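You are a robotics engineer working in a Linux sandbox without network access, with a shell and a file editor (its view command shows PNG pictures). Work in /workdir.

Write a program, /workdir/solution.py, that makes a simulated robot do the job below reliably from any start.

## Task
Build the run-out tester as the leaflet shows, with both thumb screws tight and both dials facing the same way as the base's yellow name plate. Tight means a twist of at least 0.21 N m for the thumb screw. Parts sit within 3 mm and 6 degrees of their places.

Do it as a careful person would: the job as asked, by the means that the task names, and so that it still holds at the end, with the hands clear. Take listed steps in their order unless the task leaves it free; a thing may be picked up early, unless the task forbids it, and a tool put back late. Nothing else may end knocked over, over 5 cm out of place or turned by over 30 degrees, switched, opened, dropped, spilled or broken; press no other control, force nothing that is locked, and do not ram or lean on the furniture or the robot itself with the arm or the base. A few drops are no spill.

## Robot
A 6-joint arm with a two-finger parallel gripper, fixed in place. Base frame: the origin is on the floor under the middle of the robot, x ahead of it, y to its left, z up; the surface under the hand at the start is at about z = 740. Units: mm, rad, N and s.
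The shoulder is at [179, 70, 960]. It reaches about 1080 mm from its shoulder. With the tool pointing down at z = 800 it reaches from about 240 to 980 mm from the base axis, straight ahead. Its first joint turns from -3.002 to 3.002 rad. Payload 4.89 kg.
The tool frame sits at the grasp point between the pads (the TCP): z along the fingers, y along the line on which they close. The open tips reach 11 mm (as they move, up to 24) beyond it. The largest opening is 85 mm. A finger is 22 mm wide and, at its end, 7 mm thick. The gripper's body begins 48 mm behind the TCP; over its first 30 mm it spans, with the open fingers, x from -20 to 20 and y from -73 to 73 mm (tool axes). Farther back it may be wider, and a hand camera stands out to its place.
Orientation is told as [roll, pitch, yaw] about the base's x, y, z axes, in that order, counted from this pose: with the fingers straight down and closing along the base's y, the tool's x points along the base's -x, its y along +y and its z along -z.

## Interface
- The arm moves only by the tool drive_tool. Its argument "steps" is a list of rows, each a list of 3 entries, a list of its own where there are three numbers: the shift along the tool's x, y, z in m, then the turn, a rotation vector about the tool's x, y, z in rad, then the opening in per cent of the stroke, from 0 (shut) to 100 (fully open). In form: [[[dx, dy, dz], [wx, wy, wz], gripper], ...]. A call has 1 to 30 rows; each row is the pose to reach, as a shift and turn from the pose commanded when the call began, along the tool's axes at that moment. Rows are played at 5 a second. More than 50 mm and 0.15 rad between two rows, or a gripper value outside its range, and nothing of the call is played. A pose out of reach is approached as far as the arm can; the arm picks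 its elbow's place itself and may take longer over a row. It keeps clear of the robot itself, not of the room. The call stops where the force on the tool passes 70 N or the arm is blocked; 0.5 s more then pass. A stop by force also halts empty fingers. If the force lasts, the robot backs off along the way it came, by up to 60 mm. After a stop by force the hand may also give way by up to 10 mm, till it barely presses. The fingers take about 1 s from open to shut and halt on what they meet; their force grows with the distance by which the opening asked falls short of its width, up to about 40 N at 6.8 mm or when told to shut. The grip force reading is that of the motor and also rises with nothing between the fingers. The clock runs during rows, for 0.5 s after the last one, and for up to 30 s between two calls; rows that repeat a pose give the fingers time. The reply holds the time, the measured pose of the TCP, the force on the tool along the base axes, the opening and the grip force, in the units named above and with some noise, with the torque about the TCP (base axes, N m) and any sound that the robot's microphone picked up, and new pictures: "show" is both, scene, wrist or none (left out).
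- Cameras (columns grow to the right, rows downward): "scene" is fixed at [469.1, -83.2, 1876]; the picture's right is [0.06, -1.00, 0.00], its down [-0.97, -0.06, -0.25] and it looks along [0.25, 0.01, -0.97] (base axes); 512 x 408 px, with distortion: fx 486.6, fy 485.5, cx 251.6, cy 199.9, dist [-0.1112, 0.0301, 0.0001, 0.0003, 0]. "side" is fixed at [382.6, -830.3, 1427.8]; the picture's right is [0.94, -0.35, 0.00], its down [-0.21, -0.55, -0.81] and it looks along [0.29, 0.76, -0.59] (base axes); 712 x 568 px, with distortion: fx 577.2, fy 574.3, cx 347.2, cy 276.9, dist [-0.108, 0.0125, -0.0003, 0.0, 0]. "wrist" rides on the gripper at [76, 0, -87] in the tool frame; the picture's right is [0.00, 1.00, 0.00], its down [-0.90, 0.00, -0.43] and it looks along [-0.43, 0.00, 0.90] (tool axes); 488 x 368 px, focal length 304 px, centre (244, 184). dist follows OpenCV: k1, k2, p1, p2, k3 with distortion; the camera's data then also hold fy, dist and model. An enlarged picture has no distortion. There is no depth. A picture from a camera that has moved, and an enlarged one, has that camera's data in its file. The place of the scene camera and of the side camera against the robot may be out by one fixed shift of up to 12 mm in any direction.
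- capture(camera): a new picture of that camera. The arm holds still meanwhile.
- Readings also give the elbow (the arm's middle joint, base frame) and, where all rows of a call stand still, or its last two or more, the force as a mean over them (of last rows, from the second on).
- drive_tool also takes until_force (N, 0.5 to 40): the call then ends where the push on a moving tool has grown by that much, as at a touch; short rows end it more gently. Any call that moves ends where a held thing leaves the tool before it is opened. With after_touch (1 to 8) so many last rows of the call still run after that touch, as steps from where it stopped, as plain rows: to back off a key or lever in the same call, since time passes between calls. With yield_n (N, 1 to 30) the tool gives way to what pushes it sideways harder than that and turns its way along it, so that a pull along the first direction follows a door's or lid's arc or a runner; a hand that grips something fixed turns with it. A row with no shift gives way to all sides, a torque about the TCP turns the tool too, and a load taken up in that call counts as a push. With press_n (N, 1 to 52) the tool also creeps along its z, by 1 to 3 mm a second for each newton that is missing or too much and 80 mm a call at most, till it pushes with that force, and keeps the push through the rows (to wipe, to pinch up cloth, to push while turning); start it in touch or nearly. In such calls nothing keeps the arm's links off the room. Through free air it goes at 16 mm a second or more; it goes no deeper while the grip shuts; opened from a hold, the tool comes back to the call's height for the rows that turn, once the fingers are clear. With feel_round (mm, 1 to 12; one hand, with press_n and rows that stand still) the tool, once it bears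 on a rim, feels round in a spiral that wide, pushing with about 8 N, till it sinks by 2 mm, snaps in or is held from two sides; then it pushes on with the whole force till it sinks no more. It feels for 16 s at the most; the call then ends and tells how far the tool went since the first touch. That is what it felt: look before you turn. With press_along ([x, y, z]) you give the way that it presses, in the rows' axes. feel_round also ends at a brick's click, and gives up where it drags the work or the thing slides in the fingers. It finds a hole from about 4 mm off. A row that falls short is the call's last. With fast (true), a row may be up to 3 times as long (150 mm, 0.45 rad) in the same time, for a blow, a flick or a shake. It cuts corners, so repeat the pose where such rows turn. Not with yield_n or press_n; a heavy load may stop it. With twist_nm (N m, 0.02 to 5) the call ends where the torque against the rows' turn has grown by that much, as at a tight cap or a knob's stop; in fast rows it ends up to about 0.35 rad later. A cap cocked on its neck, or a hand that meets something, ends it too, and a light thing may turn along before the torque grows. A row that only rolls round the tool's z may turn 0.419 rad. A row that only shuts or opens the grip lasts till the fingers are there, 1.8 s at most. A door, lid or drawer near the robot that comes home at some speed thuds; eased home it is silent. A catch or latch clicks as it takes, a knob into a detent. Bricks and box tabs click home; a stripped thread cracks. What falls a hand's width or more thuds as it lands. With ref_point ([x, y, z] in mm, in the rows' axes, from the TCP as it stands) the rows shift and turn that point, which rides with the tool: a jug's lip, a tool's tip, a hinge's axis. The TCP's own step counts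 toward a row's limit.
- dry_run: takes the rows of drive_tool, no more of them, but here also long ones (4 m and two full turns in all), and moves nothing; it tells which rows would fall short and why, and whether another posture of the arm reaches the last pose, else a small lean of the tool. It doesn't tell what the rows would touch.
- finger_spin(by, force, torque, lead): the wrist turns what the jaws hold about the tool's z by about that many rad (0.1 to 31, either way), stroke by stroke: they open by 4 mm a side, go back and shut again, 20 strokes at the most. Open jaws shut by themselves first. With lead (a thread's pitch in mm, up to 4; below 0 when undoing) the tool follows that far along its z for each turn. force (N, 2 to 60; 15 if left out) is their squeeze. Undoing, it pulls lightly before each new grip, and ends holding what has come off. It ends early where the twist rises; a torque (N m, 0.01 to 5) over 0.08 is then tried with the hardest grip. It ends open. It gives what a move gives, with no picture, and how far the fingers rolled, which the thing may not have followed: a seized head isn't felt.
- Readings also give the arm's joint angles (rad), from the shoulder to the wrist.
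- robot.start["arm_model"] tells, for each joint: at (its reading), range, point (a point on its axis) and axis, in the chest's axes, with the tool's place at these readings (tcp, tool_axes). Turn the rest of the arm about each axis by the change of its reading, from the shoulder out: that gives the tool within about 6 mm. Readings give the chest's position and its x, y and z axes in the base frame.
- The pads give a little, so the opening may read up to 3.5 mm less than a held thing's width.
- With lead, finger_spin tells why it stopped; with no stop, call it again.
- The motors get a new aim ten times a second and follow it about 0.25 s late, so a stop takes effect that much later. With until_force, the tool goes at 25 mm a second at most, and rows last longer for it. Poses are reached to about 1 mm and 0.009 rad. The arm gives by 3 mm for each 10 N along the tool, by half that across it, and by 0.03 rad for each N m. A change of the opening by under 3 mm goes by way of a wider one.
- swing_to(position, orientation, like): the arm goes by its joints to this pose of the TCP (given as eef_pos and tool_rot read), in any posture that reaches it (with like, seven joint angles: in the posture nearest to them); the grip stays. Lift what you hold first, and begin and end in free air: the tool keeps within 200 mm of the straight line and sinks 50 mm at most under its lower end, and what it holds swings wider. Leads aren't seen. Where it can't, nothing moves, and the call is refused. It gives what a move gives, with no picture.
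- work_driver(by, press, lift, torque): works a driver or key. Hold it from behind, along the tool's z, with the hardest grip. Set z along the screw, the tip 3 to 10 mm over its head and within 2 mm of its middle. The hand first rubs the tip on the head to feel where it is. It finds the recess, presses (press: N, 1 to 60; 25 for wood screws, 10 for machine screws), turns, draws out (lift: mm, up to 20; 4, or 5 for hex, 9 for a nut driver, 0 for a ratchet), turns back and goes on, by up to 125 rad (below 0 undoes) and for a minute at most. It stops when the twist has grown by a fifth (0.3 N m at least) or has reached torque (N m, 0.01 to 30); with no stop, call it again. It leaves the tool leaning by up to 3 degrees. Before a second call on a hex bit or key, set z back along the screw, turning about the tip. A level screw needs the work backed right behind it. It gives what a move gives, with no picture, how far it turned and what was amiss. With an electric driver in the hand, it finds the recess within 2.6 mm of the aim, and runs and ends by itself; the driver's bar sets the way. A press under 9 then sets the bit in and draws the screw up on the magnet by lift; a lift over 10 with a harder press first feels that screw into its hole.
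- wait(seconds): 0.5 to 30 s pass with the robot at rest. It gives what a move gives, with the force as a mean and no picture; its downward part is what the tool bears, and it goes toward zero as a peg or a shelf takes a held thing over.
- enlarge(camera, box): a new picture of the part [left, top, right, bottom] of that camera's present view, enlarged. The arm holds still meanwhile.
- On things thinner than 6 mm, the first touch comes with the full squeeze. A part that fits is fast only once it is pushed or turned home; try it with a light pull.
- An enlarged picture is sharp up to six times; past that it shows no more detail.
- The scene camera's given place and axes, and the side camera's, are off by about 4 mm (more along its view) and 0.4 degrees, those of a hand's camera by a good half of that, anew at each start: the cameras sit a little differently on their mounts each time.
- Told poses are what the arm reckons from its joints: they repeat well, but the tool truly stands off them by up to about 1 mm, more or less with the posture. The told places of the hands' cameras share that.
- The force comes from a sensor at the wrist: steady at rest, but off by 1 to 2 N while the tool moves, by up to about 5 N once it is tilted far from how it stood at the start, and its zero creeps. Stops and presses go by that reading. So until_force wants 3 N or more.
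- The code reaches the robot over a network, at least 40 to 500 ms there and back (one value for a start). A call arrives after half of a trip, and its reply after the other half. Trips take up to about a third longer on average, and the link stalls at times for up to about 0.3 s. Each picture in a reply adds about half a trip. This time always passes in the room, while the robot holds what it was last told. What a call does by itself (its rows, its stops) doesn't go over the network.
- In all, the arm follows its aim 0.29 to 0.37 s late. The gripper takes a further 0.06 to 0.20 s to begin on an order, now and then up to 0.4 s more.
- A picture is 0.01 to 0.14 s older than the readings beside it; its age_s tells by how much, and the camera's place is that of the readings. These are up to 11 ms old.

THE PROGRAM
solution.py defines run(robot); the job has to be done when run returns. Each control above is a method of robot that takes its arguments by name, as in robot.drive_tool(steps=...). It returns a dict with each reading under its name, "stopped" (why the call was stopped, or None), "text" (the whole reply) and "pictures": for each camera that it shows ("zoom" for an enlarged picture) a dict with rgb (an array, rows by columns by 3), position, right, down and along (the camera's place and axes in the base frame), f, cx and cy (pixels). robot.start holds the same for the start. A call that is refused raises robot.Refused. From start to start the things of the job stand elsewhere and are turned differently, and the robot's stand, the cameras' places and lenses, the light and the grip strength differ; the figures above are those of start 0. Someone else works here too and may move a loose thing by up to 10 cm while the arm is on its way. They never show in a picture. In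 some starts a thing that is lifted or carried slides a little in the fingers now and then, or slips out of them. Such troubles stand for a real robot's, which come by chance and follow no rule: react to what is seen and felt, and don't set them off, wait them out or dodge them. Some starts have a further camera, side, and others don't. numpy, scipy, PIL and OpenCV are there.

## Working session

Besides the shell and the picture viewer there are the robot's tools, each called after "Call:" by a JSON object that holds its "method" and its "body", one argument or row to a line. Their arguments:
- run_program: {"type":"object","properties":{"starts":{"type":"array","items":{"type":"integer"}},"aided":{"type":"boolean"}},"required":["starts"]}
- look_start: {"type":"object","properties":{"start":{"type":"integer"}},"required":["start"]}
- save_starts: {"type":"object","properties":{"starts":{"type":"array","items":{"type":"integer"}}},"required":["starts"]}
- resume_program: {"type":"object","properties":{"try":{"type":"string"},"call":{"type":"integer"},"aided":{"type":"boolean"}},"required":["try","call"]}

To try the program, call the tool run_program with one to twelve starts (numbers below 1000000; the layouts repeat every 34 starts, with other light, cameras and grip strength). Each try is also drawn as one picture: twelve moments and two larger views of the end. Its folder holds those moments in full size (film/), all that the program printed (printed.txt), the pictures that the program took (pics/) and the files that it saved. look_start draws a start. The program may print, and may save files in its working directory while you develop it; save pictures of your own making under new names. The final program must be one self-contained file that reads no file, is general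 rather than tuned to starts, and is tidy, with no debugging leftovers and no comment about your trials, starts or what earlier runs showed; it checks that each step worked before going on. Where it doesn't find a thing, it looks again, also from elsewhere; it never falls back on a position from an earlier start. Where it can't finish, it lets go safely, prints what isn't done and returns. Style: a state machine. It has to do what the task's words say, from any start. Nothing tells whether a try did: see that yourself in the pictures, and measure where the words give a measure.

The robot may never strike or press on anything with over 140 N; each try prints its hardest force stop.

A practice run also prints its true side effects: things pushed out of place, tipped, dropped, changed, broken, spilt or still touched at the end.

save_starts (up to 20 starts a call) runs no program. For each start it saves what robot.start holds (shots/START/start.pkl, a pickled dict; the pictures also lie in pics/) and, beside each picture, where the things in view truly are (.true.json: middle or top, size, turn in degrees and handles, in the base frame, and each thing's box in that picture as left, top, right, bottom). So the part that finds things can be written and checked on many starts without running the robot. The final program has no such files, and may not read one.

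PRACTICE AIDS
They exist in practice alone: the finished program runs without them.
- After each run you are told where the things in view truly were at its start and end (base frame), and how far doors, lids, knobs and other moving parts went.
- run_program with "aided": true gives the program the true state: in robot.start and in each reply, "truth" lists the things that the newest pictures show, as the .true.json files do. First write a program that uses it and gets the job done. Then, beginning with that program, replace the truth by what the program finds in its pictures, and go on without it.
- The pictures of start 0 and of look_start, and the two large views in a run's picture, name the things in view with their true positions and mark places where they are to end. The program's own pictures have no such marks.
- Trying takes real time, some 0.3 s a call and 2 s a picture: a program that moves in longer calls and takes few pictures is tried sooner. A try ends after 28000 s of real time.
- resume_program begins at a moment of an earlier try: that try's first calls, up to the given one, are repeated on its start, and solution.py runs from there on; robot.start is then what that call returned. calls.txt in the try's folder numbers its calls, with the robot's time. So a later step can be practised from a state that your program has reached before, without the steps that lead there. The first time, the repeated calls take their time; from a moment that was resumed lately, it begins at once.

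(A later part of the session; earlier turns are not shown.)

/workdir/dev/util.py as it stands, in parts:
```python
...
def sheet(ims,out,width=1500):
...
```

```bash
cd /workdir; cat src/f_plan.py
```

```text
# ---------------------------------------------------------------- choosing grasps and ways

STANDOFF = 55.0
MOST_TILT = 60 * DEG
LINK_RADIUS = 62.0
USUAL_MARGIN, LEAST_MARGIN = 2.2, 1.2


def on_axis(low, high):
    return spaced((0, 0, low), (0, 0, high), 1.0)


def on_face(a, b):
    return np.array(list(product(*(spaced(p, q, 2.5) for p, q in zip(a, b)))))


# Where a part can be gripped: the points between the pads, the line of closing, the width, and spots with their costs.
GRIPS = {
    DOWEL: [(on_axis(1.5, 30.5), EY, 12, {(0, 0, 26): 0, (0, 0, 29.5): 0.1})],
    BAR: [(on_axis(1, 175), EY, 12, {(0, 0, 88 + z): abs(z) / 25 for z in (0, -18, 18, -36, 36, -65, 65)})],
    STOP: [(on_axis(14, 57), EY, 16, {(0, 0, 49): 0, (0, 0, 35): 0.3})],
    PILLAR: [(on_axis(1.5, 64.5), EY, 26, {(0, 0, 54): 0, (0, 0, 38): 0.3})],
    COLLAR: [(on_axis(3.7, 12.3), EY, 26, {(0, 0, 9): 0, (0, 0, 6.5): 0.5, (0, 0, 4): 1})],
    BUSH: [(on_axis(11, 19.3), EY, 20, {(0, 0, 16): 0, (0, 0, 12): 1}), (on_axis(1, 11), EY, 14, {(0, 0, 5): 1, (0, 0, 2): 1})],
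    PIN: [(on_axis(34.5, 54), EY, 20, {(0, 0, 46): 0, (0, 0, 39): 0.5})],
    SCREW: [(on_axis(99.7, 111.3), EY, 29.6, {(0, 0, 105.5): 0}), (on_axis(20, 92), EY, 8, {(0, 0, 76): 1.5})],
    VEE: [(on_face((0, -12, 2), (0, 12, 24)), EX, 24, {(0, 0, 20): 0}),
          (on_face((-11, 0, 2), (11, 0, 33)), EY, 62, {(0, 0, 24): 0.5})],
    BRIDGE: [(on_face((-90, 0, 0.5), (90, 0, 11.5)), EY, 29.6, {(x, 0, 7): abs(x) / 15 for x in (0, -20, 20, -45, 45)})],
    DIAL: [(spaced((0, front, DIAL_CENTRE), (0, back, DIAL_CENTRE), 1.0), rot(a * DEG * EY) @ EX, width, {(0, y, DIAL_CENTRE): abs(a) / 100})
           for a in (0, -20, 20, -40, 40, -60, 60) for front, back, width, y in ((-8, 6, 50, -3), (-2, 7, 47, 3))],
}
for part in (DOWEL, STOP, PILLAR, COLLAR, BUSH, PIN):
    GRIPS[part].append((on_face(part.middle - [4, 4, 0], part.middle + [4, 4, 0]), EZ, part.high[2], {tuple(part.middle): 2}))


@lru_cache(None)
def grasps_of(shape):
    """The grasps of a part: the tool's poses in the part's frame, their widths and their costs."""
    spots = np.array(list(product((0, -3, 3, -6, 6, -8, 8), np.arange(2.5, 8, 0.5) if shape is DOWEL else (2.5, 4, 5.5, 7))))
    spots = np.vstack([spots, list(product((0, -3, 3, -6, 6), (9, 12)))])
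    poses, widths, costs = [], [], []
    for contact, closing, width, anchors in GRIPS[shape]:
        ideal = min(16, norm(np.ptp(contact, axis=0)))
        angles, start = ([0], EX) if closing is EZ else (np.arange(0, 360, 7.5), unit(closing * closing[2] - EZ))
        for (anchor, extra), sign, angle in product(anchors.items(), (1,) if shape.round else (1, -1), angles):
            y = sign * closing
            z = rot(angle * DEG * y) @ start
            R = np.c_[np.cross(y, z), y, z]
            local = (contact[norm(contact - anchor) < 30] - anchor) @ R
            for x, depth in spots:
                inside = np.minimum(11 - abs(local[:, 0] + x), depth - local[:, 2])
                length = norm(np.ptp(local[inside > 0.5], axis=0)) if inside.max() > 2.6 else 0
                if length >= min(4.5, 0.75 * ideal):
                    poses.append(pose(anchor - R @ [x, 0, tip_reach(width) - depth], R))
                    widths.append(width)
                    costs.append(extra + 3 * max(0, 1 - inside.max() / 8) + 3 * max(0, 1 - length / ideal)
                                 + 0.03 * abs(x) + 0.01 * abs(depth - 9))
    return np.array(poses), np.array(widths), np.array(costs)


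def blindness(grasps):
    """The cost of each grasp for hiding the part's foot behind the fingers or putting it out of the hand camera's view."""
    foot = -np.einsum("gji,gj->gi", grasps[:, :3, :3], grasps[:, :3, 3])
    angle = np.arctan2(76 - foot[:, 0], foot[:, 2] + 87) / DEG
    return np.clip((angle - 33) / 8, 0, 1) * np.clip(norm(foot) - 25, 0, None) / 12 + 0.2 * np.clip(3 - angle, 0, None)


def twins(shape, T):
    """The poses in which a part looks as it does in this one."""
    if shape.round:
        level = unit(np.cross(EZ, T[:3, 2])) if abs(T[2, 2]) < 0.9 else T[:3, 1]
        T = T @ turn(np.arctan2(-level @ T[:3, 0], level @ T[:3, 1]) * EZ)
    poses = [T @ turn(a * DEG * EZ) for a in range(0, 360, 10 if shape.round else 180 if shape in (VEE, BRIDGE) else 360)]
    if shape in (DOWEL, BAR):
        poses += [P @ pose(2 * shape.middle, UPTURNED) for P in poses]
    return np.array(poses)


def same_place(shape, A, B):
    return cKDTree(apply(A, shape.points)).query(apply(B, shape.points))[0].max() < 4


def box_distances(points, boxes):
    """For each point, the distance to the nearest box."""
    outside = np.maximum(np.maximum(boxes[:, None, 0] - points, points - boxes[:, None, 1]), 0)
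    return np.sqrt(np.einsum("ijk,ijk->ij", outside, outside).min(0))


def hand_distances(points, T, width):
    local = (points - T[:3, 3]) @ T[:3, :3]
    local[:, 1] = abs(local[:, 1])
    return box_distances(local, hand_boxes(width))


def hand_lowest(T, width, boxes=slice(None)):
    """The height of the hand's lowest corner, for one pose or many."""
    b = hand_boxes(width)[boxes]
    up = T[..., 2, :3] * np.where((T[..., 2, 1:2] > 0) & (EY > 0), -1, 1)
    return T[..., 2, 3] + (up @ b.mean(1).T - abs(up) @ (b[:, 1] - b[:, 0]).T / 2).min(-1)


class Room:
    """The things on the table as points from which the fingers keep a margin."""

    def __init__(self, linkage, things, margin=USUAL_MARGIN):
        self.linkage, self.things, self.margin = linkage, things, margin
        self.points = np.vstack([np.zeros((1, 3))] + [t.points for t in things])
        self.owners = np.concatenate([[0]] + [np.full(len(t.shape.points), i + 1) for i, t in enumerate(things)])
        self.coarse = np.unique(np.floor(self.points / 7), axis=0, return_index=True)[1]
        self.tree = cKDTree(self.points[self.coarse])

    def admits(self, poses, opening, part):
        """A quick test of many tool poses at a part: whether the fingers' edges keep out of the things beside it."""
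        edges = np.array([(x, side * y, high[2]) for (low, high), side in product(hand_boxes(opening)[:3], (-1, 1))
                          for x, y in product((low[0], 0, high[0]), (low[1], high[1]))])
        free, tree = np.ones(len(poses), bool), cKDTree(part.points)
        for thing in self.things:
            if norm(thing.middle - part.middle) < thing.shape.radius + part.shape.radius + 30 and \
                    np.isfinite(tree.query(thing.points[::3], distance_upper_bound=30)[0]).any():
                local = inv(thing.T) @ poses[free]
                points = edges @ local[:, :3, :3].transpose(0, 2, 1) + local[:, None, :3, 3]
                free[free] = ~thing.shape.inside(points, 0.7 * self.margin).any(1)
        return free

    def link_clearance(self, q, width):
        """How far the arm's links are from all things, and the arm from itself. The forearm needs extra room over the table."""
        (T, links), shoulder, side = self.linkage.chain(q), self.linkage.shoulder, SIDESTEP * plane_axes(q[0])[1]
        corners = np.array([shoulder - 160 * EZ, shoulder, shoulder + side, links[7] + side, links[7]])
        upper_arm = np.linspace(corners[:-1], corners[1:], 12).reshape(-1, 3)
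        things = min(self.tree.query(links)[0].min(), links[:12, 2].min() - TABLE_Z - 45, links[:, 2].min() - TABLE_Z)
        mast = norm(np.vstack([upper_arm, links])[:, :2] - MAST).min()
        return min(things - LINK_RADIUS, mast - 76, hand_distances(upper_arm, T, width).min() - 88)

    def clearance(self, q, width, held=None):
        """How far arm, hand and held thing (shape, pose in the tool) are from all things, and how high the lowest of them is."""
        T = self.linkage.chain(q)[0]
        near = self.tree.data[self.tree.query_ball_point(T[:3, 3], 230)]
        clear, low = hand_distances(near, T, width).min(initial=100), hand_lowest(T, width)
        if held:
            points = apply(T @ held[1], held[0].points[::7])
            clear, low = min(clear, self.tree.query(points)[0].min()), min(low, points[:, 2].min())
        return min(clear, self.link_clearance(q, width), low - TABLE_Z), low - TABLE_Z

    def raised(self, q, height):
        angle = height / max(norm((self.linkage.chain(q)[0][:3, 3] - self.linkage.shoulder)[:2]), 400)
        return np.clip(q - angle * np.array([0, 1, 0, 1, 0, 0]), JOINT_LOW, JOINT_HIGH)

    def rows(self, knots):
        """Postures along a way through these, a row apart, with a gentle start and end."""
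        fine = np.vstack([knots[:1]] + [spaced(a, b, 0.01)[1:] for a, b in zip(knots, knots[1:])] + [knots[-1:]])
        T = self.linkage.chain(fine)[0]
        turns = np.linalg.norm(np.diff(T[:, :3, :3], axis=0), axis=(1, 2)) / np.sqrt(2)
        way = np.r_[0, np.cumsum(np.maximum(norm(np.diff(T[:, :3, 3], axis=0)) / ROW_SHIFT, turns / ROW_TURN) + 1e-9)]
        speeds = np.minimum(1, 0.35 * np.minimum(*(np.arange(1, int(way[-1]) + 4)[::k] for k in (1, -1))))
        at = np.cumsum(speeds) / speeds.sum() * way[-1]
        return np.stack([np.interp(at, way, joint) for joint in fine.T], 1)

    def route(self, start, end, width, held=None):
        """Tool poses of a way between two postures that rises clear of everything, or None."""
        if not np.isfinite(end).all():
            return None
        ends = [(self.linkage.chain(q)[0][:3, 3], *self.clearance(q, width, held)) for q in (start, end)]
        best, best_poses = -np.inf, None
        for lifts in sorted(product((0, 70, 150, 260), repeat=2), key=sum):
            postures = self.rows([start, self.raised(start, lifts[0]), self.raised(end, lifts[1]), end])
            poses, slack = self.linkage.chain(postures)[0], 0
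            for q, T in zip(postures, poses):
                clear, low = self.clearance(q, width, held)
                wanted = np.min([(30, 100)] + [(c - 3 + 0.25 * d, h - 6 + 0.4 * d)
                                               for p, c, h in ends for d in [norm((T[:3, 3] - p)[:2])]], 0)
                slack = min(slack, clear - wanted[0], (low - wanted[1]) / 3)
                if clear < min(6, ends[0][1] - 1, ends[1][1] - 1) or slack < best:
                    slack = -np.inf
                    break
            if slack > best:
                best, best_poses = slack, poses
            if best >= 0:
                break
        return best_poses

    def viewpoint(self, target, distance, slant, mount, q, width, avoid):
        """A tool pose from which the camera sees a point at about that slant, and not along the directions to avoid."""
        sights = [-EZ] + [np.sin(s) * heading(a) - np.cos(s) * EZ
                          for s, a in product(np.arange(10, 51, 10) * DEG, np.arange(0, 360, 20) * DEG)]
        options = []
        for sight in sights:
            eye = target - distance * sight
            along = np.clip((self.tree.data - target) @ -sight, 25, distance)
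            hidden = np.clip(1 - norm(self.tree.data - target + along[:, None] * sight).min() / 22, 0, 1)
            cost = 3 * abs(angle_between(sight, -EZ) - slant) + 5 * hidden
            cost += sum(6 * max(0, 35 * DEG - angle_between(sight, other)) for other in avoid)
            poses = np.array([pose(eye, align(EZ, sight) @ rot(a * DEG * EZ)) @ inv(mount) for a in range(0, 360, 20)])
            options += [(cost + 0.2 * norm(p - q) + max(0, 0.9 + T[2, 2]), T, p) for T, p in zip(poses, self.linkage.joints(poses))
                        if np.isfinite(p[0]) and -T[2, 2] > np.cos(MOST_TILT)]
        return next((T for _, T, p in sorted(options, key=lambda o: o[0]) if self.clearance(p, width)[0] > 30), None)


@dataclass
class Stance:
    """The tool's pose and opening where it takes or leaves a part."""
    cost: float
    T: np.ndarray
    opening: float


class Site:
    """A part in a pose, and how well the hand can get at it there with each grasp.

    plays are the openings beyond the part's width, with their costs. The fingers must stay
    over the floor, and the hand must be able to rise by so much. misses are tool poses to keep
    away from, and aimed tells that the camera has to see the part's foot.
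    """

    def __init__(self, room, shape, T, plays, floor=TABLE_Z, rise=STANDOFF, misses=(), aimed=False):
        self.room, self.shape, self.T, self.plays, self.rise = room, shape, T, plays, rise
        self.grasps, self.widths, _ = grasps_of(shape)
        self.twins, self.stances, self.trials = twins(shape, T), {}, 0
        up = np.einsum("sj,gj->gs", self.twins[:, 2, :3], -self.grasps[:, :3, 2])
        g, s = np.nonzero(up > np.cos(MOST_TILT))
        poses = self.twins[s] @ self.grasps[g]
        over = np.zeros(len(g))
        for width in np.unique(self.widths):
            mine = self.widths[g] == width
            over[mine] = np.min([hand_lowest(poses[mine], w, slice(2)) - floor for w in (width, width + max(plays))]
                                + [hand_lowest(poses[mine], width, slice(2, None)) - TABLE_Z - 6], 0)
            over[mine] *= room.admits(poses[mine], width + min(plays), Thing(shape, T))
        g, s, poses, over = (a[over > 1.0] for a in (g, s, poses, over))
        q, above = room.linkage.joints(poses), room.linkage.joints(poses + pose(rise * EZ) - np.eye(4))
        cost = (1.5 * (np.arccos(np.minimum(up[g, s], 1)) / MOST_TILT) ** 2 + 0.6 * np.clip(3 - over, 0, None)
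                + 3 * np.clip(0.5 - np.minimum(q[:, 2], above[:, 2]), 0, None) + 0.04 * q[:, 5] ** 2 + 3 * abs(poses[:, 2, 1]))
        for miss in misses:
            cost += 3 * ((norm((poses - miss)[:, :3, 3]) < 12) & (abs(poses[:, :3, 1] @ miss[:3, 1]) > 0.93))
        cost += blindness(self.grasps)[g] if aimed else 0
        self.bounds = np.full(up.shape, np.inf)
        self.bounds[g, s] = np.nan_to_num(cost, nan=np.inf)
        self.least = self.bounds.min(1)
        far = norm(room.points - apply(T, shape.middle)) - shape.radius
        keep = far < 45
        keep[room.coarse] |= far[room.coarse] < 170
        self.points, self.owners = room.points[keep], room.owners[keep]
        self.starts = np.unique(self.owners, return_index=True)[1]
        self.allowance = np.clip((far[keep] - 30) / 10, 0, 4) + 3 * np.array([0] + [t.shape is LEAFLET for t in room.things])[self.owners]
        self.own = apply(T, shape.points)

    def crowding(self, T, opening):
        """The cost of the hand's nearness to other things on its way down to a pose."""
        self.trials += 1
        nearest = np.full(len(self.starts), np.inf)
        for rise in (0, 14, 34):
            above = shifted(T, rise * EZ)
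            if len(self.starts):
                nearest = np.minimum(nearest, np.minimum.reduceat(hand_distances(self.points, above, opening) - self.allowance, self.starts))
            if nearest.min(initial=9) < self.room.margin or hand_distances(self.own, above, opening).min() < 1.5:
                return np.inf
        if any(self.room.link_clearance(q, opening) < 6 for q in self.room.linkage.joints(np.array([T, shifted(T, self.rise * EZ)]))):
            return np.inf
        return 2 * (np.clip((8 - nearest) / 5.5, 0, None) ** 2).sum()

    def stance(self, g):
        """The best way to stand at the part with grasp number g."""
        if g not in self.stances:
            best = Stance(np.inf, None, 0)
            if hand_distances(self.shape.points, self.grasps[g], self.widths[g] + 1.2).min() > 0.2:
                for s, (play, extra) in product(np.argsort(self.bounds[g]), self.plays.items()):
                    if self.bounds[g, s] + extra < best.cost - 0.1:
                        T, opening = self.twins[s] @ self.grasps[g], min(self.widths[g] + play, STROKE)
                        best = min(best, Stance(self.bounds[g, s] + extra + self.crowding(T, opening), T, opening), key=lambda o: o.cost)
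            self.stances[g] = best
        return self.stances[g]


TAKING, LEAVING = {16: 0, 10: 0.5, 6: 1.5}, {10: 0, 6: 0.4}


@dataclass
class Move:
    """One grasp that takes a part from one site to another: aside, or into its seat, there turned by a twist."""
    cost: float
    grasp: int
    width: float
    take: Stance
    source: np.ndarray
    target: np.ndarray
    aside: bool = False
    twist: float = 0.0


def best_move(source, target, patience=4000):
    """The cheapest move between two sites that a bounded search finds, or None."""
    own = grasps_of(source.shape)[2]
    bounds, best = own + source.least + target.least, None
    limit = source.trials + target.trials + patience
    order = np.argsort(bounds + np.random.default_rng(0).exponential(0.25, len(bounds)) * (bounds > bounds.min() + 0.3))
    for g in order[np.isfinite(bounds[order])]:
        if source.trials + target.trials > limit:
            break
        if bounds[g] < (best.cost - 0.2 if best else np.inf) and np.isfinite(source.stance(g).cost):
            cost = own[g] + source.stance(g).cost + target.stance(g).cost
            if cost < (best.cost if best else np.inf):
                best = Move(cost, g, source.widths[g], source.stance(g), source.T, target.T)
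                limit = min(limit, source.trials + target.trials + patience // 4)
    return best


def staging_poses(room, table, shape, R, span=360):
    """For each turn of a part about the vertical, from this rotation on, its pose on the handiest spot with room round it."""
    grid = np.array([(x, y, TABLE_Z) for x, y in product(range(400, 900, 20), range(-560, 500, 20))])
    far = abs(norm((grid - room.linkage.shoulder)[:, :2]) - 560)
    rim = np.vstack([spaced(a, b, 10) for a, b in zip(table, np.roll(table, 1, 0))])
    taken = cKDTree(np.vstack([room.tree.data, rim])[:, :2])
    inside = np.array([cv2.pointPolygonTest(table[:, :2].astype(np.float32), p[:2], False) > 0 for p in grid])
    for angle in range(0, span, 30):
        T = resting(shape, rot(angle * DEG * EZ) @ R, (0, 0), TABLE_Z)
        footprint = np.unique(np.rint(apply(T, shape.points)[:, :2] / 20), axis=0) * 20
        space = taken.query(grid[:, None, :2] + footprint)[0].min(1) * inside
        best = np.argmin(np.clip(120 - space, 0, None) + 0.25 * far + 1000 * (space < 40))
        if space[best] >= 40:
            yield shifted(T, grid[best] * [1, 1, 0])


def staging_move(source, target, table):
    """The cheapest move to a free spot from which the target, if there is one, can be reached. Its cost is that of both.

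    Failing that, it is a move to a spot where the part is easier to handle. If the fingers
    leave no other way, they let go of it a little above the table.
    """
    room, shape, options = source.room, source.shape, []
    for drop, kind in product((0, 6), range(1 if shape in (SCREW, BAR, BRIDGE) else 2)):
        if options and drop:
            break
        for T in staging_poses(room, table, shape, *RESTS[shape][kind][:2]):
            move = best_move(source, Site(room, shape, shifted(T, drop * EZ), LEAVING), 300)
            if move and move.cost + 2 * kind < min((m.cost for m in options), default=np.inf) - 1.5:
                onward = target and best_move(Site(room, shape, T, LEAVING), target, 300)
                rest = onward.cost if onward else 15 + 3 * angle_between(T[:3, 2], EZ) if target else 0
                options.append(replace(move, aside=True, cost=move.cost + rest + 2 * kind + 1))
    return cheapest(options)


def cheapest(moves):
    return min(filter(None, moves), key=lambda m: m.cost, default=None)


def first_touches(points, way, box):
    """How far a box, given in the points' frame, goes along a way before it meets each of them."""
    crossings = (points[..., None, :] - box) / (way + 1e-9)
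    enter, leave = crossings.min(-2).max(-1), crossings.max(-2).min(-1)
    return np.where(enter < leave, enter, np.inf)


def pushing_poses(part, way):
    """Tool poses from which the shut fingertips are about to push a part that way, and their costs."""
    side, points = np.cross(EZ, way), part.points[part.shape.normals @ (way @ part.T[:3, :3]) < -0.2]
    centre, floor, tip = part.points.mean(0), part.points[:, 2].min(), tip_reach(0)
    span, points = max(7, abs((points - centre) @ side).max() - 8), points[::len(points) // 500 + 1]
    offsets, heights = np.array(list(product(spaced(-span, span, max(3.5, span / 4)), (2.5, 6, 9)))).T
    boxes, poses, costs = [np.array([low * (1, 0, 1) - high * EY, high]) for low, high in hand_boxes(0)[:2]], [], []
    for yaw, lean, tilt in product(np.arange(0, 360, 90) * DEG, np.arange(-45, 46, 15) * DEG, np.arange(-30, 31, 15) * DEG):
        R = rot(lean * side) @ rot(tilt * way) @ rot((azimuth(way) + yaw) * EZ) @ TOOL_DOWN
        at = centre - tip * R[:, 2] + np.outer(offsets, side)
        at[:, 2] = floor + heights - hand_lowest(pose(R=R), 0)
        grazes, hits = (np.minimum(*(first_touches((points - at[:, None]) @ R, way @ R, box + [[inset], [-inset]]) for box in boxes))
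                        for inset in (-0.5, 1.5))
        for p, offset, graze, hit, touch in zip(at, offsets, grazes.min(1), hits.min(1), points[grazes.argmin(1)]):
            if hit < graze + 8:
                poses.append(pose(p + (graze - 2) * way, R))
                costs.append(lean ** 2 + 2 * tilt ** 2 + abs(offset) / span + 0.12 * (touch[2] - floor))
    return np.array(poses), np.array(costs)


def best_push(room, part, table, misses):
    """The tool's poses before and after a push that gives a part more room or brings it within reach, or None."""
    points, shoulder, options = part.points[::5], room.linkage.shoulder, []
    fixed = Room(room.linkage, [t for t in room.things if t.built or t.shape not in GRIPS])

    def ease(shift):
        space = np.minimum(fixed.tree.query(points + shift)[0], room.tree.query(points + shift)[0] + 12)
        rim = cv2.pointPolygonTest(table[:, :2].astype(np.float32), (part.middle + shift)[:2], True)
        return np.minimum(space, 30).mean() - 0.4 * max(0, norm((part.middle + shift - shoulder)[:2]) - 880) - max(0, 50 - rim)

    for way in map(heading, np.arange(0, 360, 15) * DEG):
        free = next((s for s in range(2, 60, 2) if sunk_share(points + s * way, room.things, 0.5) > sunk_share(points, room.things, 0.5)), 60)
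        gain, distance = max((ease(s * way) - ease(0) - 0.05 * s, s) for s in range(0, free, 2))
        if gain > 1:
            poses, costs = pushing_poses(part, way)
            ends = poses + pose((distance + 4) * way) - np.eye(4)
            reached = [np.isfinite(room.linkage.joints(P)[:, 0]) for P in (poses, ends, poses + pose(30 * EZ) - np.eye(4))]
            good = np.all(reached, 0) & room.admits(poses, 0, part)
            options += [(cost - 3 * np.log(gain), T, end) for cost, T, end in zip(costs[good], poses[good], ends[good])]
    near = room.points[norm(room.points - part.middle) < part.shape.radius + 200]
    for _, T, end in sorted(options, key=lambda o: o[0])[:1500]:
        descent = [shifted(T, rise * EZ) for rise in (0, 14, 30)]
        if (all(gap(T, miss)[0] > 8 for miss in misses) and all(hand_distances(part.points, P, 0).min() > 1.5 for P in descent)
                and all(hand_distances(near, P, 0).min(initial=9) > room.margin for P in (*descent, between(T, end, 0.5), end))
                and room.link_clearance(room.linkage.joints(T), 0) > 6):
            return T, end
    return None
```

View /tmp/a.png

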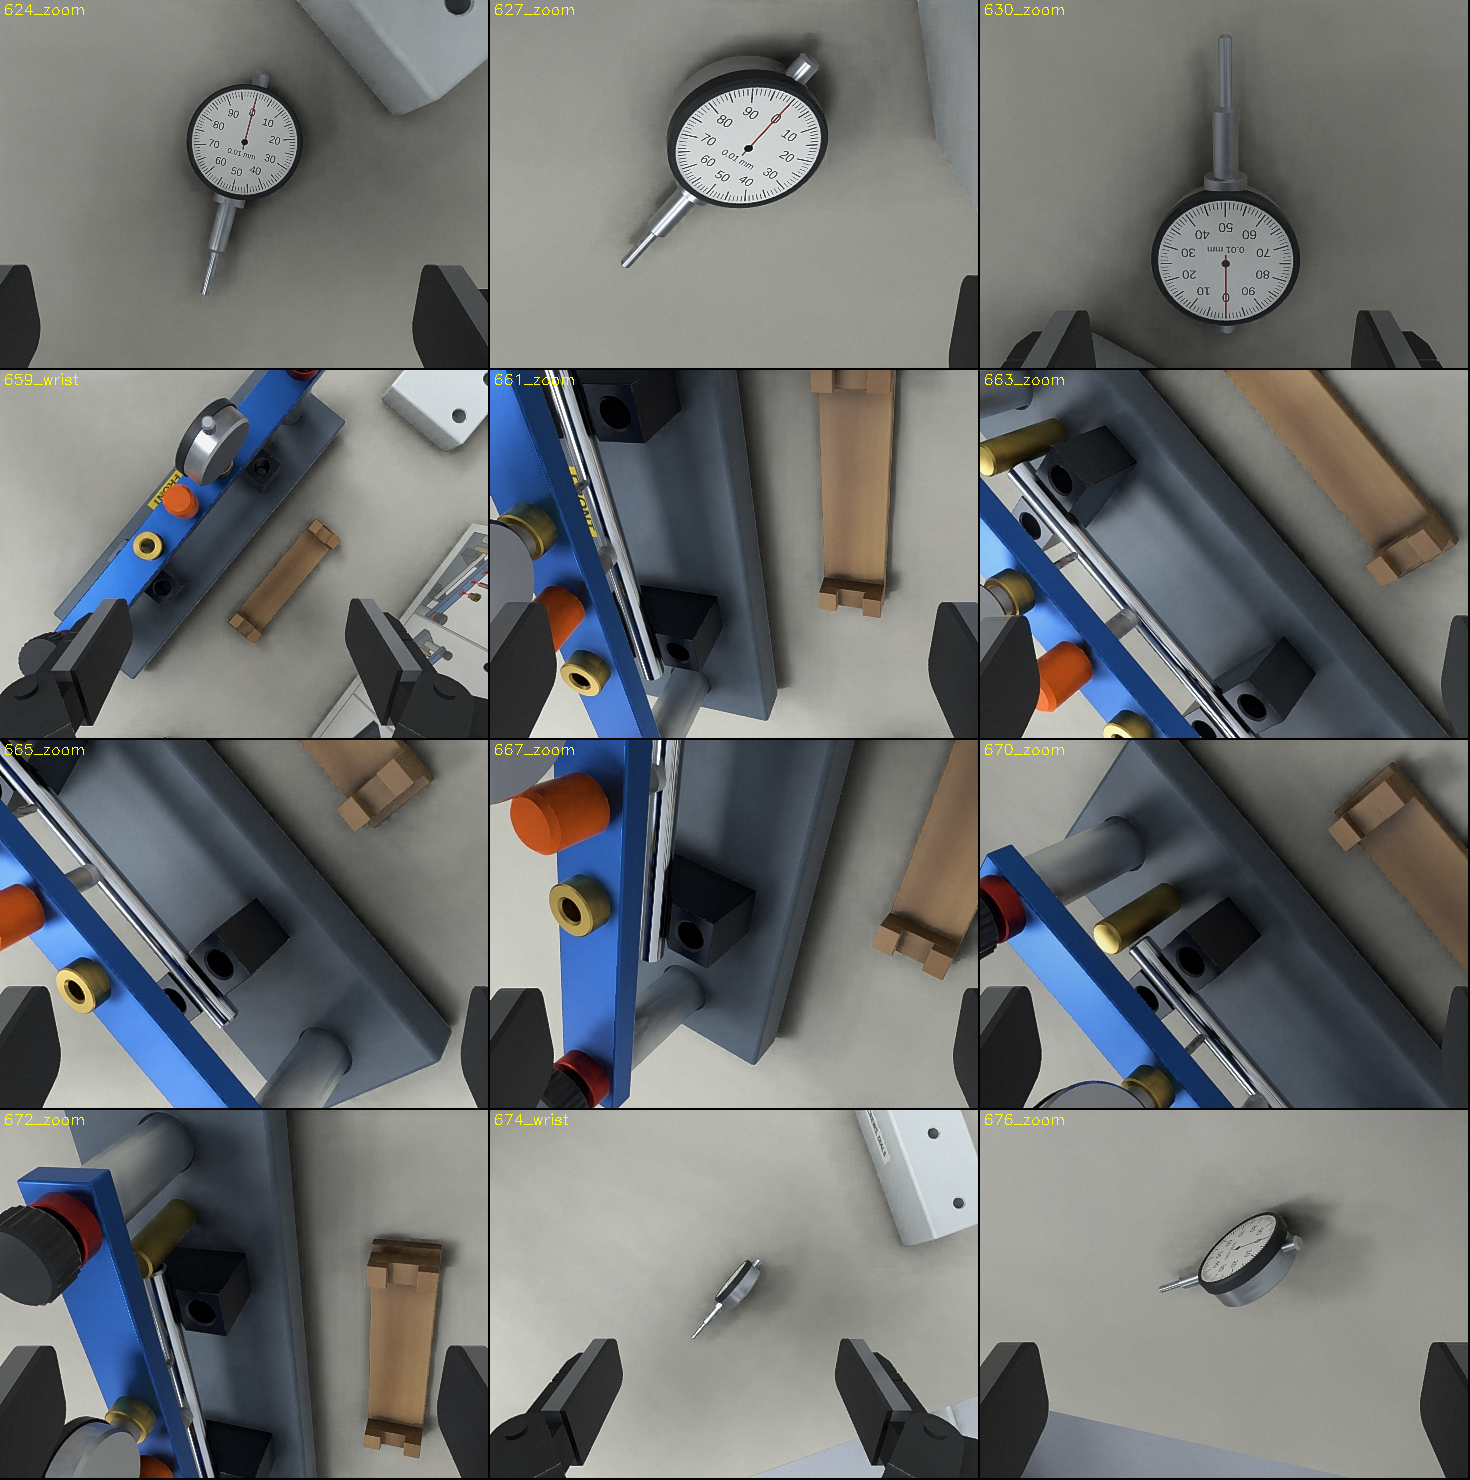

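```bash
cd /workdir; sed -n 172,440p src/d_survey.py; cat dev/plan0.py
```

```text
}


@dataclass
class Find:
    """A pose that a picture suggests for a thing. The handicap of its way of resting is taken off the score."""
    T: np.ndarray
    score: float
    handicap: float


def resting(shape, R, at, level):
    """The pose with this rotation whose middle is over a point and whose lowest point is at a level."""
    middle = R @ shape.middle
    return pose([at[0] - middle[0], at[1] - middle[1], level - (shape.points @ R[2]).min()], R)


def sunk_share(points, things, depth=2.0):
    """The share of these points that are so deep inside the table or other things."""
    return np.any([points[:, 2] < TABLE_Z - depth] + [t.shape.inside(apply(inv(t.T), points), -depth) for t in things], 0).mean()


def touches(points, things):
    return any(t.shape.inside(apply(inv(t.T), points), 3.5).any() for t in things)


def grown(mask, pixels):
    disc = cv2.getStructuringElement(cv2.MORPH_ELLIPSE, (2 * abs(pixels) + 1,) * 2)
    return (cv2.dilate if pixels > 0 else cv2.erode)(mask.astype(np.uint8), disc) > 0


def broad(mask, radius):
    """What is left of a mask where a disc of this radius fits into it."""
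    core = cv2.distanceTransform(mask.astype(np.uint8), cv2.DIST_L2, 5) > radius
    return cv2.distanceTransform((~core).astype(np.uint8), cv2.DIST_L2, 5) < radius


def blobs(mask, least):
    """The pixel coordinates of each patch of a mask that has at least that many pixels, largest first."""
    _, labels, stats, _ = cv2.connectedComponentsWithStats(mask.astype(np.uint8))
    found = [np.argwhere(labels[y:y + h, x:x + w] == i)[:, ::-1] + [x + 0.5, y + 0.5]
             for i, (x, y, w, h, area) in enumerate(stats) if i and area >= least]
    return sorted(found, key=len, reverse=True)


def level_shifts(radius, step):
    line = np.arange(-np.floor(radius / step), np.floor(radius / step) + 1) * step
    return np.array([(x, y, 0) for x, y in product(line, line) if np.hypot(x, y) <= radius])


class Chart:
    """A view from above, in standard colours, and what the things found in it so far explain."""

    def __init__(self, view):
        self.pixel = view.project(view.on_level(view.size / 2, TABLE_Z + 10))[1] / view.f
        self.view, self.masks, self.responses = view, colour_masks(view.rgb), Responses(view, max(1.2, 0.5 / self.pixel))
        self.masks["pale"] = self.masks["white"] | broad(self.masks["steel"], 14 / self.pixel)
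        self.explained = grown(~view.rgb.any(2), 3)
        for shape, T in view.screens:
            self.explained |= view.cover(shape.hulls(T), 5)
        self.responses.forget(self.explained)
        self.things, self.evidence, self.accounts = [], {}, {}

    def table_outline(self):
        uv = np.vstack(blobs(grown(self.masks["table"] & ~self.explained, -4), 20000))
        return self.view.on_level(cv2.convexHull(uv.astype(np.float32))[:, 0], TABLE_Z)

    def keep_to(self, table):
        self.explained |= ~self.view.cover([table])

    def lying_on(self, deck):
        """The pixels of a flat thing's top that show other things."""
        view, shape, block = self.view, deck.shape, deck.shape.solids[0]
        top = view.cover([apply(deck.T, block.hulls[0][1::2])], -2)
        marks = [ring([x, y, block.size[2]], r + c, [], 3.0)[:, :3] for x, y, r, c in block.holes]
        own = view.cover([apply(deck.T, points) for points in marks], round(1.5 / self.pixel))
        if shape is BASE and top.any():
            brightness = view.rgb.mean(2)
            own &= brightness < 1.15 * np.median(brightness[top])
            own |= self.masks["bluish"] | view.cover([apply(deck.T, NAME_PLATE)], round(1.5 / self.pixel))
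        if shape.colour == "white":
            own |= self.masks["steel"] & ~self.masks["black"]
        return top & ~own & ~self.masks[shape.colour]

    def explain(self, thing, spare=None):
        """Takes a thing out of the view, but for what lies on top of a flat one and for a thing to spare in front of it."""
        view, shape, T = self.view, thing.shape, thing.T
        mask, rim = view.cover(shape.hulls(T), round(2.8 / self.pixel)), 2
        if shape in DECKS:
            mask, rim = mask & ~self.lying_on(thing), max(2, round(2 / self.pixel))
        if spare:
            ahead = spare.points[view.unhidden(spare.points, spare.shape, spare.T, [(shape, T)])]
            mask &= ~(view.cover([ahead] * (len(ahead) > 2), 2) & view.cover(spare.shape.hulls(spare.T), 2))
        self.explained |= mask
        self.responses.forget(grown(mask, -rim) | mask & ~grown(~self.explained & ~self.masks["table"], rim + 1))
        self.things.append(thing)
        self.evidence = {}

    def patches(self, colour, least):
        mask = self.masks[colour] & ~self.explained
        return blobs(grown(grown(grown(mask, 1), -2), 1), least)

    def leftovers(self):
        """The patches that are neither table nor a known thing nor, with their soft edges, shadows."""
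        mask = grown(grown(~self.explained & ~self.masks["table"], 1), -round(1 / self.pixel) - 1)
        patches = blobs(grown(mask, round(3 / self.pixel)), 120 / self.pixel ** 2)
        rims = [self.responses.edges[tuple(uv.astype(int).T[::-1])].sum() * self.pixel for uv in patches]
        return [patches[i] for i in np.argsort(rims)[::-1] if rims[i] > 25]

    def has_colour(self, uv, shape):
        """Whether a fair share of these pixels have a colour of a shape."""
        u, v = uv.astype(int).T
        return (self.masks[shape.colour] | self.masks["black"] & shape.trim.any())[v, u].mean() > 0.15

    def tints(self, shape, T):
        """Points of a thing that show its colour, and its bare ones. Steel mirrors the table but where it faces up."""
        points, normals = apply(T, shape.points), shape.normals @ T[:3, :3].T
        facing, up = (unit(self.view.eye - points) * normals).sum(1) > 0.3, normals[:, 2] > 0.6
        groups = {"black": shape.trim, shape.colour: shape.painted & (up if shape.colour == "steel" else True),
                  "any": ~shape.painted & ~shape.trim & up}
        return {colour: np.random.default_rng(0).permutation(points[facing & group])[:120]
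                for colour, group in groups.items() if (facing & group).any()}

    def likeness(self, tints, shifts):
        """How far the points have their colours, from -1 to 1, for each of these shifts."""
        view, table, scores = self.view, self.masks["table"], []
        for colour, points in tints.items():
            if colour not in self.evidence:
                signs = np.where(self.masks.get(colour, ~table), 1, np.where(table, -1, -0.4)) * ~self.explained
                self.evidence[colour] = cv2.GaussianBlur(signs.astype(np.float32), (0, 0), 1.0)
            middle = points.mean(0)
            at = view.project(points)[0] + (view.project(middle + shifts)[0] - view.project(middle)[0])[:, None]
            scores.append(sample(self.evidence[colour], at).mean(1))
        return np.mean(scores or [np.zeros(len(shifts))], 0)

    def levels(self, uv):
        """The heights on which a thing that shows at these pixels may rest."""
        found = [TABLE_Z]
        for deck in (t for t in self.things if t.shape in DECKS):
            top = deck.T[2, 3] + DECKS[deck.shape]
            local = apply(inv(deck.T), self.view.on_level(uv, top + 8))
            if np.all(abs(local[:, :2]) < deck.shape.high[:2] + 6, 1).mean() > 0.25:
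                found.append(top)
        return found

    def guesses(self, shape, uv):
        """Poses of a shape that put its colour on a patch, the likeliest first, each with its kind of rest and its level."""
        found = []
        rotations = [(kind, rot(a * DEG * EZ) @ R) for kind, (R, span, step, _) in enumerate(RESTS[shape])
                     for a in np.arange(0, span, step)]
        for level, (kind, R) in product(self.levels(uv), rotations):
            T = resting(shape, R, self.view.on_level(uv.mean(0), level), level)
            tints = self.tints(shape, T)
            if shape.colour in tints:
                points = tints[shape.colour]
                patch = self.view.on_level(uv, points[:, 2].mean()) - points.mean(0)
                excess = norm(patch - patch.mean(0)).max() - norm(points - points.mean(0)).max()
                shifts = patch.mean(0) + level_shifts(3 + abs(excess), max(1.2, abs(excess) / 9))
                if excess > 15:
                    shifts = np.vstack([shifts, patch[::len(patch) // 500 + 1]])
                scores = self.likeness(tints, shifts)
                found.append((scores.max(), shifted(T, shifts[scores.argmax()]), kind, level))
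        return sorted(found, key=lambda f: -f[0])

    def rating(self, shape, T, shifts=np.zeros((1, 3))):
        return 0.7 * self.responses.scores(shape, T, shifts) + 0.3 * self.likeness(self.tints(shape, T), shifts)

    def confirm(self, thing):
        """Takes a thing out of the view if it shows about where it is thought to be, and tells whether it does."""
        shifts = level_shifts(5.0, 1.0)
        ratings = self.rating(thing.shape, thing.T, shifts)
        if ratings.max() > 0.33:
            self.explain(Thing(thing.shape, shifted(thing.T, shifts[ratings.argmax()])))
        return ratings.max() > 0.33

    def explain_patch(self, shape, uv):
        """The poses of a shape that best account for a patch of its colour, one for each likely kind of rest and level."""
        guesses = self.guesses(shape, uv)
        shifts = level_shifts(18.0, 1.0) if shape in DECKS else level_shifts(5.0, np.clip(1.5 * self.pixel, 0.5, 0.7))
        rated, best = [], {}
        decks = [t for t in self.things if t.shape in DECKS and t.shape is not shape]
        for rank, (likeness, T, kind, level) in enumerate(guesses):
            if (rank < 150 or RESTS[shape][kind][1] == 1) and likeness > max(guesses[0][0] - 0.35, -0.2):
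                scores = self.rating(shape, T, shifts)
                T = shifted(T, shifts[scores.argmax()])
                sunk = min(sunk_share(apply(T, shape.points[::5]), decks), 0.1)
                rated.append((scores.max() - RESTS[shape][kind][3] - sunk, T, (kind, level), sunk))
        rated.sort(key=lambda r: -r[0])
        for rank, (score, T, rest, sunk) in enumerate(rated):
            if rank < (8 if shape.radius > 80 else 3) or rest not in best and score > rated[0][0] - 0.15:
                fitted, handicap = fit(shape, T, [self.view], (3, 3, 0.01), (1e-4, 1e-4, 0.05), 2.0).T, RESTS[shape][rest[0]][3]
                options = [Find(T, score, handicap), Find(fitted, self.rating(shape, fitted)[0] + 0.01 - handicap - sunk, handicap)]
                best[rest] = max(options + [best.get(rest, options[0])], key=lambda f: f.score)
        return list(best.values())

    def find(self, shape, least_score):
        """The places that a shape may have in what is left of the view, the likeliest first."""
        least, most = PATCH_AREAS[shape]
        found = []
        for uv in [p for p in self.patches(shape.colour, least / self.pixel ** 2) if len(p) * self.pixel ** 2 < most][:14]:
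            key = shape, len(uv), *uv[0]
            if key not in self.accounts:
                self.accounts[key] = self.explain_patch(shape, uv)
            found += self.accounts[key]
        framed = [f for f in found if self.view.frames(self.view.project(apply(f.T, shape.points))[0]).mean() > 0.5]
        return sorted((f for f in framed if f.score > least_score), key=lambda f: -f.score)

    def find_leaflet(self):
        """The leaflet is where the edges are densest; it leans away from the robot."""
        near_paper = cv2.blur(self.masks["table"].astype(np.float32), (101, 101))
        density = cv2.blur(self.responses.edges * near_paper, (401, 201))
        at = self.view.on_level(np.unravel_index(density.argmax(), density.shape)[::-1], TABLE_Z + 100)
        poses = [pose([at[0] - 60, at[1], TABLE_Z], rot(a * DEG * EZ) @ rot(lean * DEG * EY))
                 for a, lean in product(np.arange(-20, 20.1, 1.0), (-4, 0, 4))]
        rough = search(LEAFLET, poses, [self.responses.blurred(3.5)], 140, 3.5, 6)
        return max((fit(LEAFLET, f.T, [self.view], (5, 5, 1), (1e-4, 0.05, 0.03), 5.0) for f in rough), key=lambda f: f.score)


def far_edge(table):
    """The pose of the table's edge that stands against the wall, with x pointing away from the robot."""
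    angle = min(np.arange(-15, 15.1, 0.5) * DEG, key=lambda a: np.ptp(table @ heading(a)))
    return pose((table @ heading(angle)).max() * heading(angle) + TABLE_Z * EZ, rot(angle * EZ))


# Flat things on which others may lie, with the height of their tops.
DECKS = {BASE: BASE_TOP, BRIDGE: 12.0, CRADLE: 13.5, SCREW_RACK: 52.0, PIN_RACK: 28.0}
# The least and the most area of its colour that a thing may show, merged with others or partly hidden.
PATCH_AREAS = {BASE: (8000, 60000), BRIDGE: (1200, 15000), SCREW_RACK: (4000, 25000), PIN_RACK: (5000, 25000),
               CRADLE: (500, 9000), DIAL: (400, 3500), VEE: (500, 9000), SCREW: (200, 6000), COLLAR: (90, 2000),
               PIN: (90, 2000), STOP: (100, 3000), BUSH: (80, 3000), PILLAR: (100, 4000), BAR: (120, 4000), DOWEL: (20, 1200)}


def merit(shape, found, charts, others):
    """A fit's score with what the colours add to it, less what it sinks into other things."""
    likeness = np.mean([c.likeness(c.tints(shape, found.T), np.zeros((1, 3))) for c in charts])
    return found.score + 0.3 * likeness - 2 * sunk_share(apply(found.T, shape.points), others)


def leaning_poses(shape, T, charts):
    """The likeliest poses of a thing that may lie on or against others, from its pose as the first chart has it."""
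    middle, step = apply(T, shape.middle), min(2.5 / shape.radius, 6 * DEG)
    sight = unit(charts[0].view.eye - middle)
    rises = np.arange(max(TABLE_Z - apply(T, shape.points)[:, 2].min() - 1, -55), 55, 0.8)
    shifts = (level_shifts(1.7, 0.8)[:, None] + rises[:, None] * sight / sight[2]).reshape(-1, 3)
    tilts = level_shifts(26 * DEG, step)
    if shape.round and abs(T[2, 2]) < 0.7:
        tilts = np.outer(np.arange(-30 * DEG, 30 * DEG, step / 2), unit(np.cross(EZ, T[:3, 2])))
    elif shape is BRIDGE:
        tilts = np.outer(np.arange(-8 * DEG, 8 * DEG, step / 2), T[:3, 1])
    found = []
    for tilt in tilts:
        P = turned_about(T, middle, rot(tilt))
        scores = np.mean([c.rating(shape, P, shifts) for c in charts], 0)
        scores[apply(P, shape.points)[:, 2].min() + shifts[:, 2] < TABLE_Z - 2.5] = -1
        found.append((scores.max(), shifted(P, shifts[scores.argmax()])))
    return [P for _, P in sorted(found, key=lambda f: -f[0])[:5]]


def likeliest_pose(shape, finds, charts, others):
    """Which of the poses that the first chart suggests, or which leaning one near them, all the charts bear out best."""
    views, screens = [c.view for c in charts], [(t.shape, t.T) for t in others]
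    fits = [(fit(shape, f.T, views, LEVEL, LEVEL_TURN, 1.5, screens), f.handicap) for f in finds]
    plain = max(fits, key=lambda pair: merit(shape, pair[0], charts, others) - pair[1])[0]
    for T in leaning_poses(shape, plain.T, charts):
        leaning = fit(shape, T, views, 3, 0.1, 2.0, screens)
        points = apply(leaning.T, shape.points)
        propped = abs(points - apply(plain.T, shape.points))[:, 2].max() > 3 and touches(points, others)
        fits.append((leaning, 0.05 if propped else 0.22))
    return max(fits, key=lambda pair: merit(shape, pair[0], charts, others) - pair[1])[0]
"""offline helper: job=offline(run,state)"""
from util import *
import lib,types
src=open('/workdir/dev/hooks.py').read()
exec(src[src.index('_SH = '):src.index('STATES = ')])
def offline(run,state):
    r=types.SimpleNamespace(start=pickle.load(open('/workdir/shots/0/start.pkl','rb')))
    j=Job(r); s=pickle.load(open(glob.glob(f'/workdir/runs/{run}/states/{state}*')[0],'rb')); _restore(j,s); j.arm.q=s['q']; j.arm.T=j.arm.goal
    return j
```

```bash
cd /workdir; sed -n 440,500p src/d_survey.py; grep -n "def photo" -A62 src/e_arm.py; grep -n "def __init__(self, robot)" -A22 src/e_arm.py; sed -n '/^_SH = /,/^STATES = /p' dev/hooks.py; sed -n '/^STATES = /,$p' dev/hooks.py; cat /tmp/cfg.py; ls runs/025_start37/pics/*.png | head -40 | xargs -n1 basename | tr '\n' ' '
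```

```text
    return max(fits, key=lambda pair: merit(shape, pair[0], charts, others) - pair[1])[0]


def fit_propped(shape, uv, charts, others):
    """The pose of a thing that shows at these pixels of the first chart and may be propped up in any way."""
    first, rng, poses = charts[0].view, np.random.default_rng(0), []
    for R in Rotation.random(300 if shape.round else 1500, random_state=0).as_matrix():
        T = resting(shape, R, (0, 0), TABLE_Z)
        bulk = apply(T, shape.points.mean(0))
        poses.append(shifted(T, first.on_level(uv.mean(0), bulk[2]) - bulk))
    sight = first.eye - first.on_level(uv.mean(0), TABLE_Z)
    for radius, rises, step, keep, scatter in ((24, (0, 54), 3.0, 20, 9), (8, (-10, 10), 1.6, 10, 4), (4, (-5, 5), 0.8, 6, 0)):
        responses, rated = [c.responses.blurred(step / c.pixel) for c in charts], []
        for T in poses:
            tints = [c.tints(shape, T) for c in charts]
            for shifts, count in ((level_shifts(radius, step), 1), (np.outer(spaced(*rises, step), sight / sight[2]), len(charts))):
                scores = np.mean([0.6 * r.scores(shape, T, shifts) + 0.4 * c.likeness(t, shifts)
                                  for c, r, t in zip(charts[:count], responses, tints)], 0)
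                T = shifted(T, shifts[scores.argmax()])
                tints = [{colour: points + shifts[scores.argmax()] for colour, points in t.items()} for t in tints]
            rated.append(Fit(T, scores.max(), 0))
        best = sorted(rated, key=lambda f: -f.score)[:keep]
        poses = [turned_about(f.T, apply(f.T, shape.points.mean(0)), rot(change * DEG))
                 for f in best for change in rng.normal(0, scatter, (20, 3)) * (np.arange(20) > 0)[:, None]]
    poses = [f.T @ flip for f in best for flip in (np.eye(4), pose(2 * shape.middle, UPTURNED))]
    fits = [fit(shape, T, [c.view for c in charts], 3, 0.1, 2.5, [(t.shape, t.T) for t in others]) for T in poses]
    return max(fits, key=lambda f: merit(shape, f, charts, others))
160:    def photo(self, points=None, margin=12.0):
161-        """A picture of the hand camera, enlarged round these points if any are given."""
162-        lens = View(self.lens.rgb, self.T @ self.mount, self.lens.f, self.lens.centre)
163-        size, corner = lens.size, np.zeros(2)
164-        if points is not None:
165-            uv, depth = lens.project(points)
166-            room = margin * lens.f / np.median(depth)
167-            low, high = np.clip(uv.min(0) - room, 0, size), np.clip(uv.max(0) + room, 0, size)
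168-            size = lens.size * np.clip(((high - low) / lens.size).max(), 0.2, 1)
169-            corner = np.clip((low + high - size) / 2, 0, lens.size - size)
170-        if size[0] > 0.9 * lens.size[0]:
171-            picture = self.robot.capture(camera="wrist")["pictures"]["wrist"]
172-        else:
173-            picture = self.robot.enlarge(camera="wrist", box=[int(c) for c in (*corner, *(corner + size))])["pictures"]["zoom"]
174-        hand = hand_shape(round(self.width + 1.5 * (self.opening < self.width - 3)))
175-        return View(picture["rgb"], lens.T, picture["f"], (picture["cx"], picture["cy"]), [(hand, self.T)])
176-
177-    def scene_map(self):
178-        whole = self.robot.capture(camera="scene")["pictures"]["scene"]
179-        return stitch(whole, [view_of(self.robot.enlarge(camera="scene", box=box)["pictures"]["zoom"])
180-                              for box in tile_boxes(whole)])
91:    def __init__(self, robot):
92-        self.robot, start = robot, robot.start
93-        self.linkage = Linkage(np.add(start["chest position"], start["arm_model"]["point"][0]))
94-        self.read(start)
95-        self.goal, self.opening, self.in_step = self.T, self.width, True
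96-        self.lens = view_of(start["pictures"]["wrist"])
97-        self.mount = inv(self.T) @ self.lens.T
98-
99-    def read(self, reply):
100-        self.T = pose(reply["eef_pos"], Rotation.from_euler("xyz", reply["tool_rot"]).as_matrix() @ TOOL_DOWN)
101-        self.q = np.delete(reply["joint angles"], 2)
102-        self.width, self.force = reply["width"], np.array(reply["contact_force"])
103-        self.stopped = reply["stopped"]
104-
105-    def drive(self, poses, rest=1, **options):
106-        """Plays poses as rows. Tells whether all were played."""
107-        poses = [*poses, *[poses[-1]] * rest]
108-        while poses:
109-            steps = [inv(self.goal) @ T for T in poses[:30]]
110-            count = max(1, np.argmax([norm(rotvec(s[:3, :3])) > 2.4 for s in steps] + [True]))
111-            rows = [[(s[:3, 3] / 1000).tolist(), rotvec(s[:3, :3]).tolist(), float(100 * self.opening / STROKE)]
112-                    for s in steps[:count]]
113-            reply = self.robot.drive_tool(steps=rows, **options)
_SH = {s.name: s for s in [*STOCK, LEAFLET]}
def _dump(j):
    ix = lambda t: j.things.index(t) if t in j.things else None
    d = {k: v for k, v in j.__dict__.items() if not callable(v) and k not in ('arm', 'seats', 'things', 'base', 'seat', 'part', 'phantoms', 'waiting', 'move', 'leave', 'uncovered', 'spots', 'chest', 'wall')}
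    flat = lambda o: o and {k: (flat(v) if isinstance(v, Stance) else v) for k, v in o.__dict__.items()}
    return dict(d=d, things=[dict(t.__dict__, shape=t.shape.name) for t in j.things], base=ix(j.base), part=ix(j.part), seat=j.seat and j.seats.index(j.seat), seats=[ix(s.part) for s in j.seats],
                move=flat(j.move), leave=flat(getattr(j, 'leave', None)), arm={k: getattr(j.arm, k) for k in ('goal', 'opening', 'in_step', 'mount')}, lens=(j.arm.lens.rgb.shape, j.arm.lens.f, j.arm.lens.centre), q=j.arm.q)
def _restore(j, s):
    j.__dict__.update(s['d']); j.waiting = []; j.things = [Thing(**dict(t, shape=_SH[t['shape']])) for t in s['things']]
    at = lambda i: None if i is None else j.things[i]
    j.base, j.part, j.seat = at(s['base']), at(s['part']), None if s['seat'] is None else j.seats[s['seat']]
    for seat, i in zip(j.seats, s['seats']): seat.part = at(i)
    j.move = s['move'] and Move(**dict({'source': None, **s['move']}, take=Stance(**s['move']['take']))); j.leave = s['leave'] and Stance(**s['leave'])
    j.wall = Thing(WALL, far_edge(j.table), True)
    j.arm.__dict__.update(s['arm']); j.arm.lens = View(np.zeros(s['lens'][0], np.uint8), np.eye(4), *s['lens'][1:])
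STATES = [n for n in ('survey', 'sweep', 'choose', 'look', 'plan', 'pick', 'carry', 'aim', 'put_down', 'insert', 'check', 'tighten', 'finish', 'inspect', 'search', 'scan_', 'give_up', 'nudge', 'set_aside', 'slide_bar', 'peek') if hasattr(Job, n)]
STATES = [n for n in ('survey', 'sweep', 'choose', 'look', 'plan', 'pick', 'carry', 'aim', 'put_down', 'insert', 'check', 'tighten', 'finish', 'inspect', 'search', 'scan_', 'give_up', 'nudge', 'set_aside', 'slide_bar', 'peek') if hasattr(Job, n)]
for _n in STATES: _wrap(_n)
_sb = Job.setback
def _sb2(self, what, w=1): LOG('!! setback', what); return _sb(self, what, w)
Job.setback = _sb2
STOP_AT = lambda job, name: False
RESUME = None
_run = run
def run(robot):
    try:
        if not RESUME: return _run(_Proxy(robot))
        first = _pk.load(open('/workdir/shots/0/start.pkl', 'rb')); p = _Proxy(robot); p.start = dict(first, **{k: v for k, v in robot.start.items() if k != 'pictures'})
        job = Job(p); _restore(job, _pk.load(open(RESUME, 'rb'))); state = getattr(job, RESUME[:-4].split('/')[-1][5:]); _N['calls'] = int(RESUME.split('/')[-1][:4])
        job.seat.setbacks = 0; job.arm.read(p.wait(seconds=0.5))
        while state: state = state()
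    except Exception:
        LOG(_tb.format_exc()); print(_tb.format_exc()[-600:])
STOP_AT=lambda job,name: _N['calls']>950 or _tm.time()-_N['t0']>5400
000_scene.png 000_side.png 000_wrist.png 002_scene.png 003_zoom.png 004_zoom.png 005_zoom.png 006_zoom.png 007_zoom.png 008_zoom.png 009_zoom.png 010_zoom.png 011_zoom.png 012_zoom.png 014_zoom.png 015_zoom.png 016_zoom.png 017_zoom.png 018_zoom.png 019_zoom.png 020_zoom.png 021_zoom.png 022_zoom.png 023_zoom.png 027_wrist.png 030_wrist.png 033_wrist.png 035_wrist.png 038_wrist.png 041_wrist.png 044_wrist.png 047_wrist.png 049_zoom.png 052_zoom.png 055_zoom.png 057_zoom.png 060_wrist.png 063_zoom.png 066_zoom.png 073_wrist.png 
```

```bash
cd /workdir/dev; python3 - <<'E'
from util import *
ims=[]
for n in ['674_wrist','676_zoom','678_zoom','680_zoom','682_zoom','609_wrist']:
    im=cv2.imread(f'/workdir/runs/025_start37/pics/{n}.png')[...,::-1].copy(); cv2.putText(im,n,(3,14),0,.5,(255,255,0),1); ims.append(im)
sheet(ims,'/tmp/a.png',1480)
E
```

```text
(no output)
```

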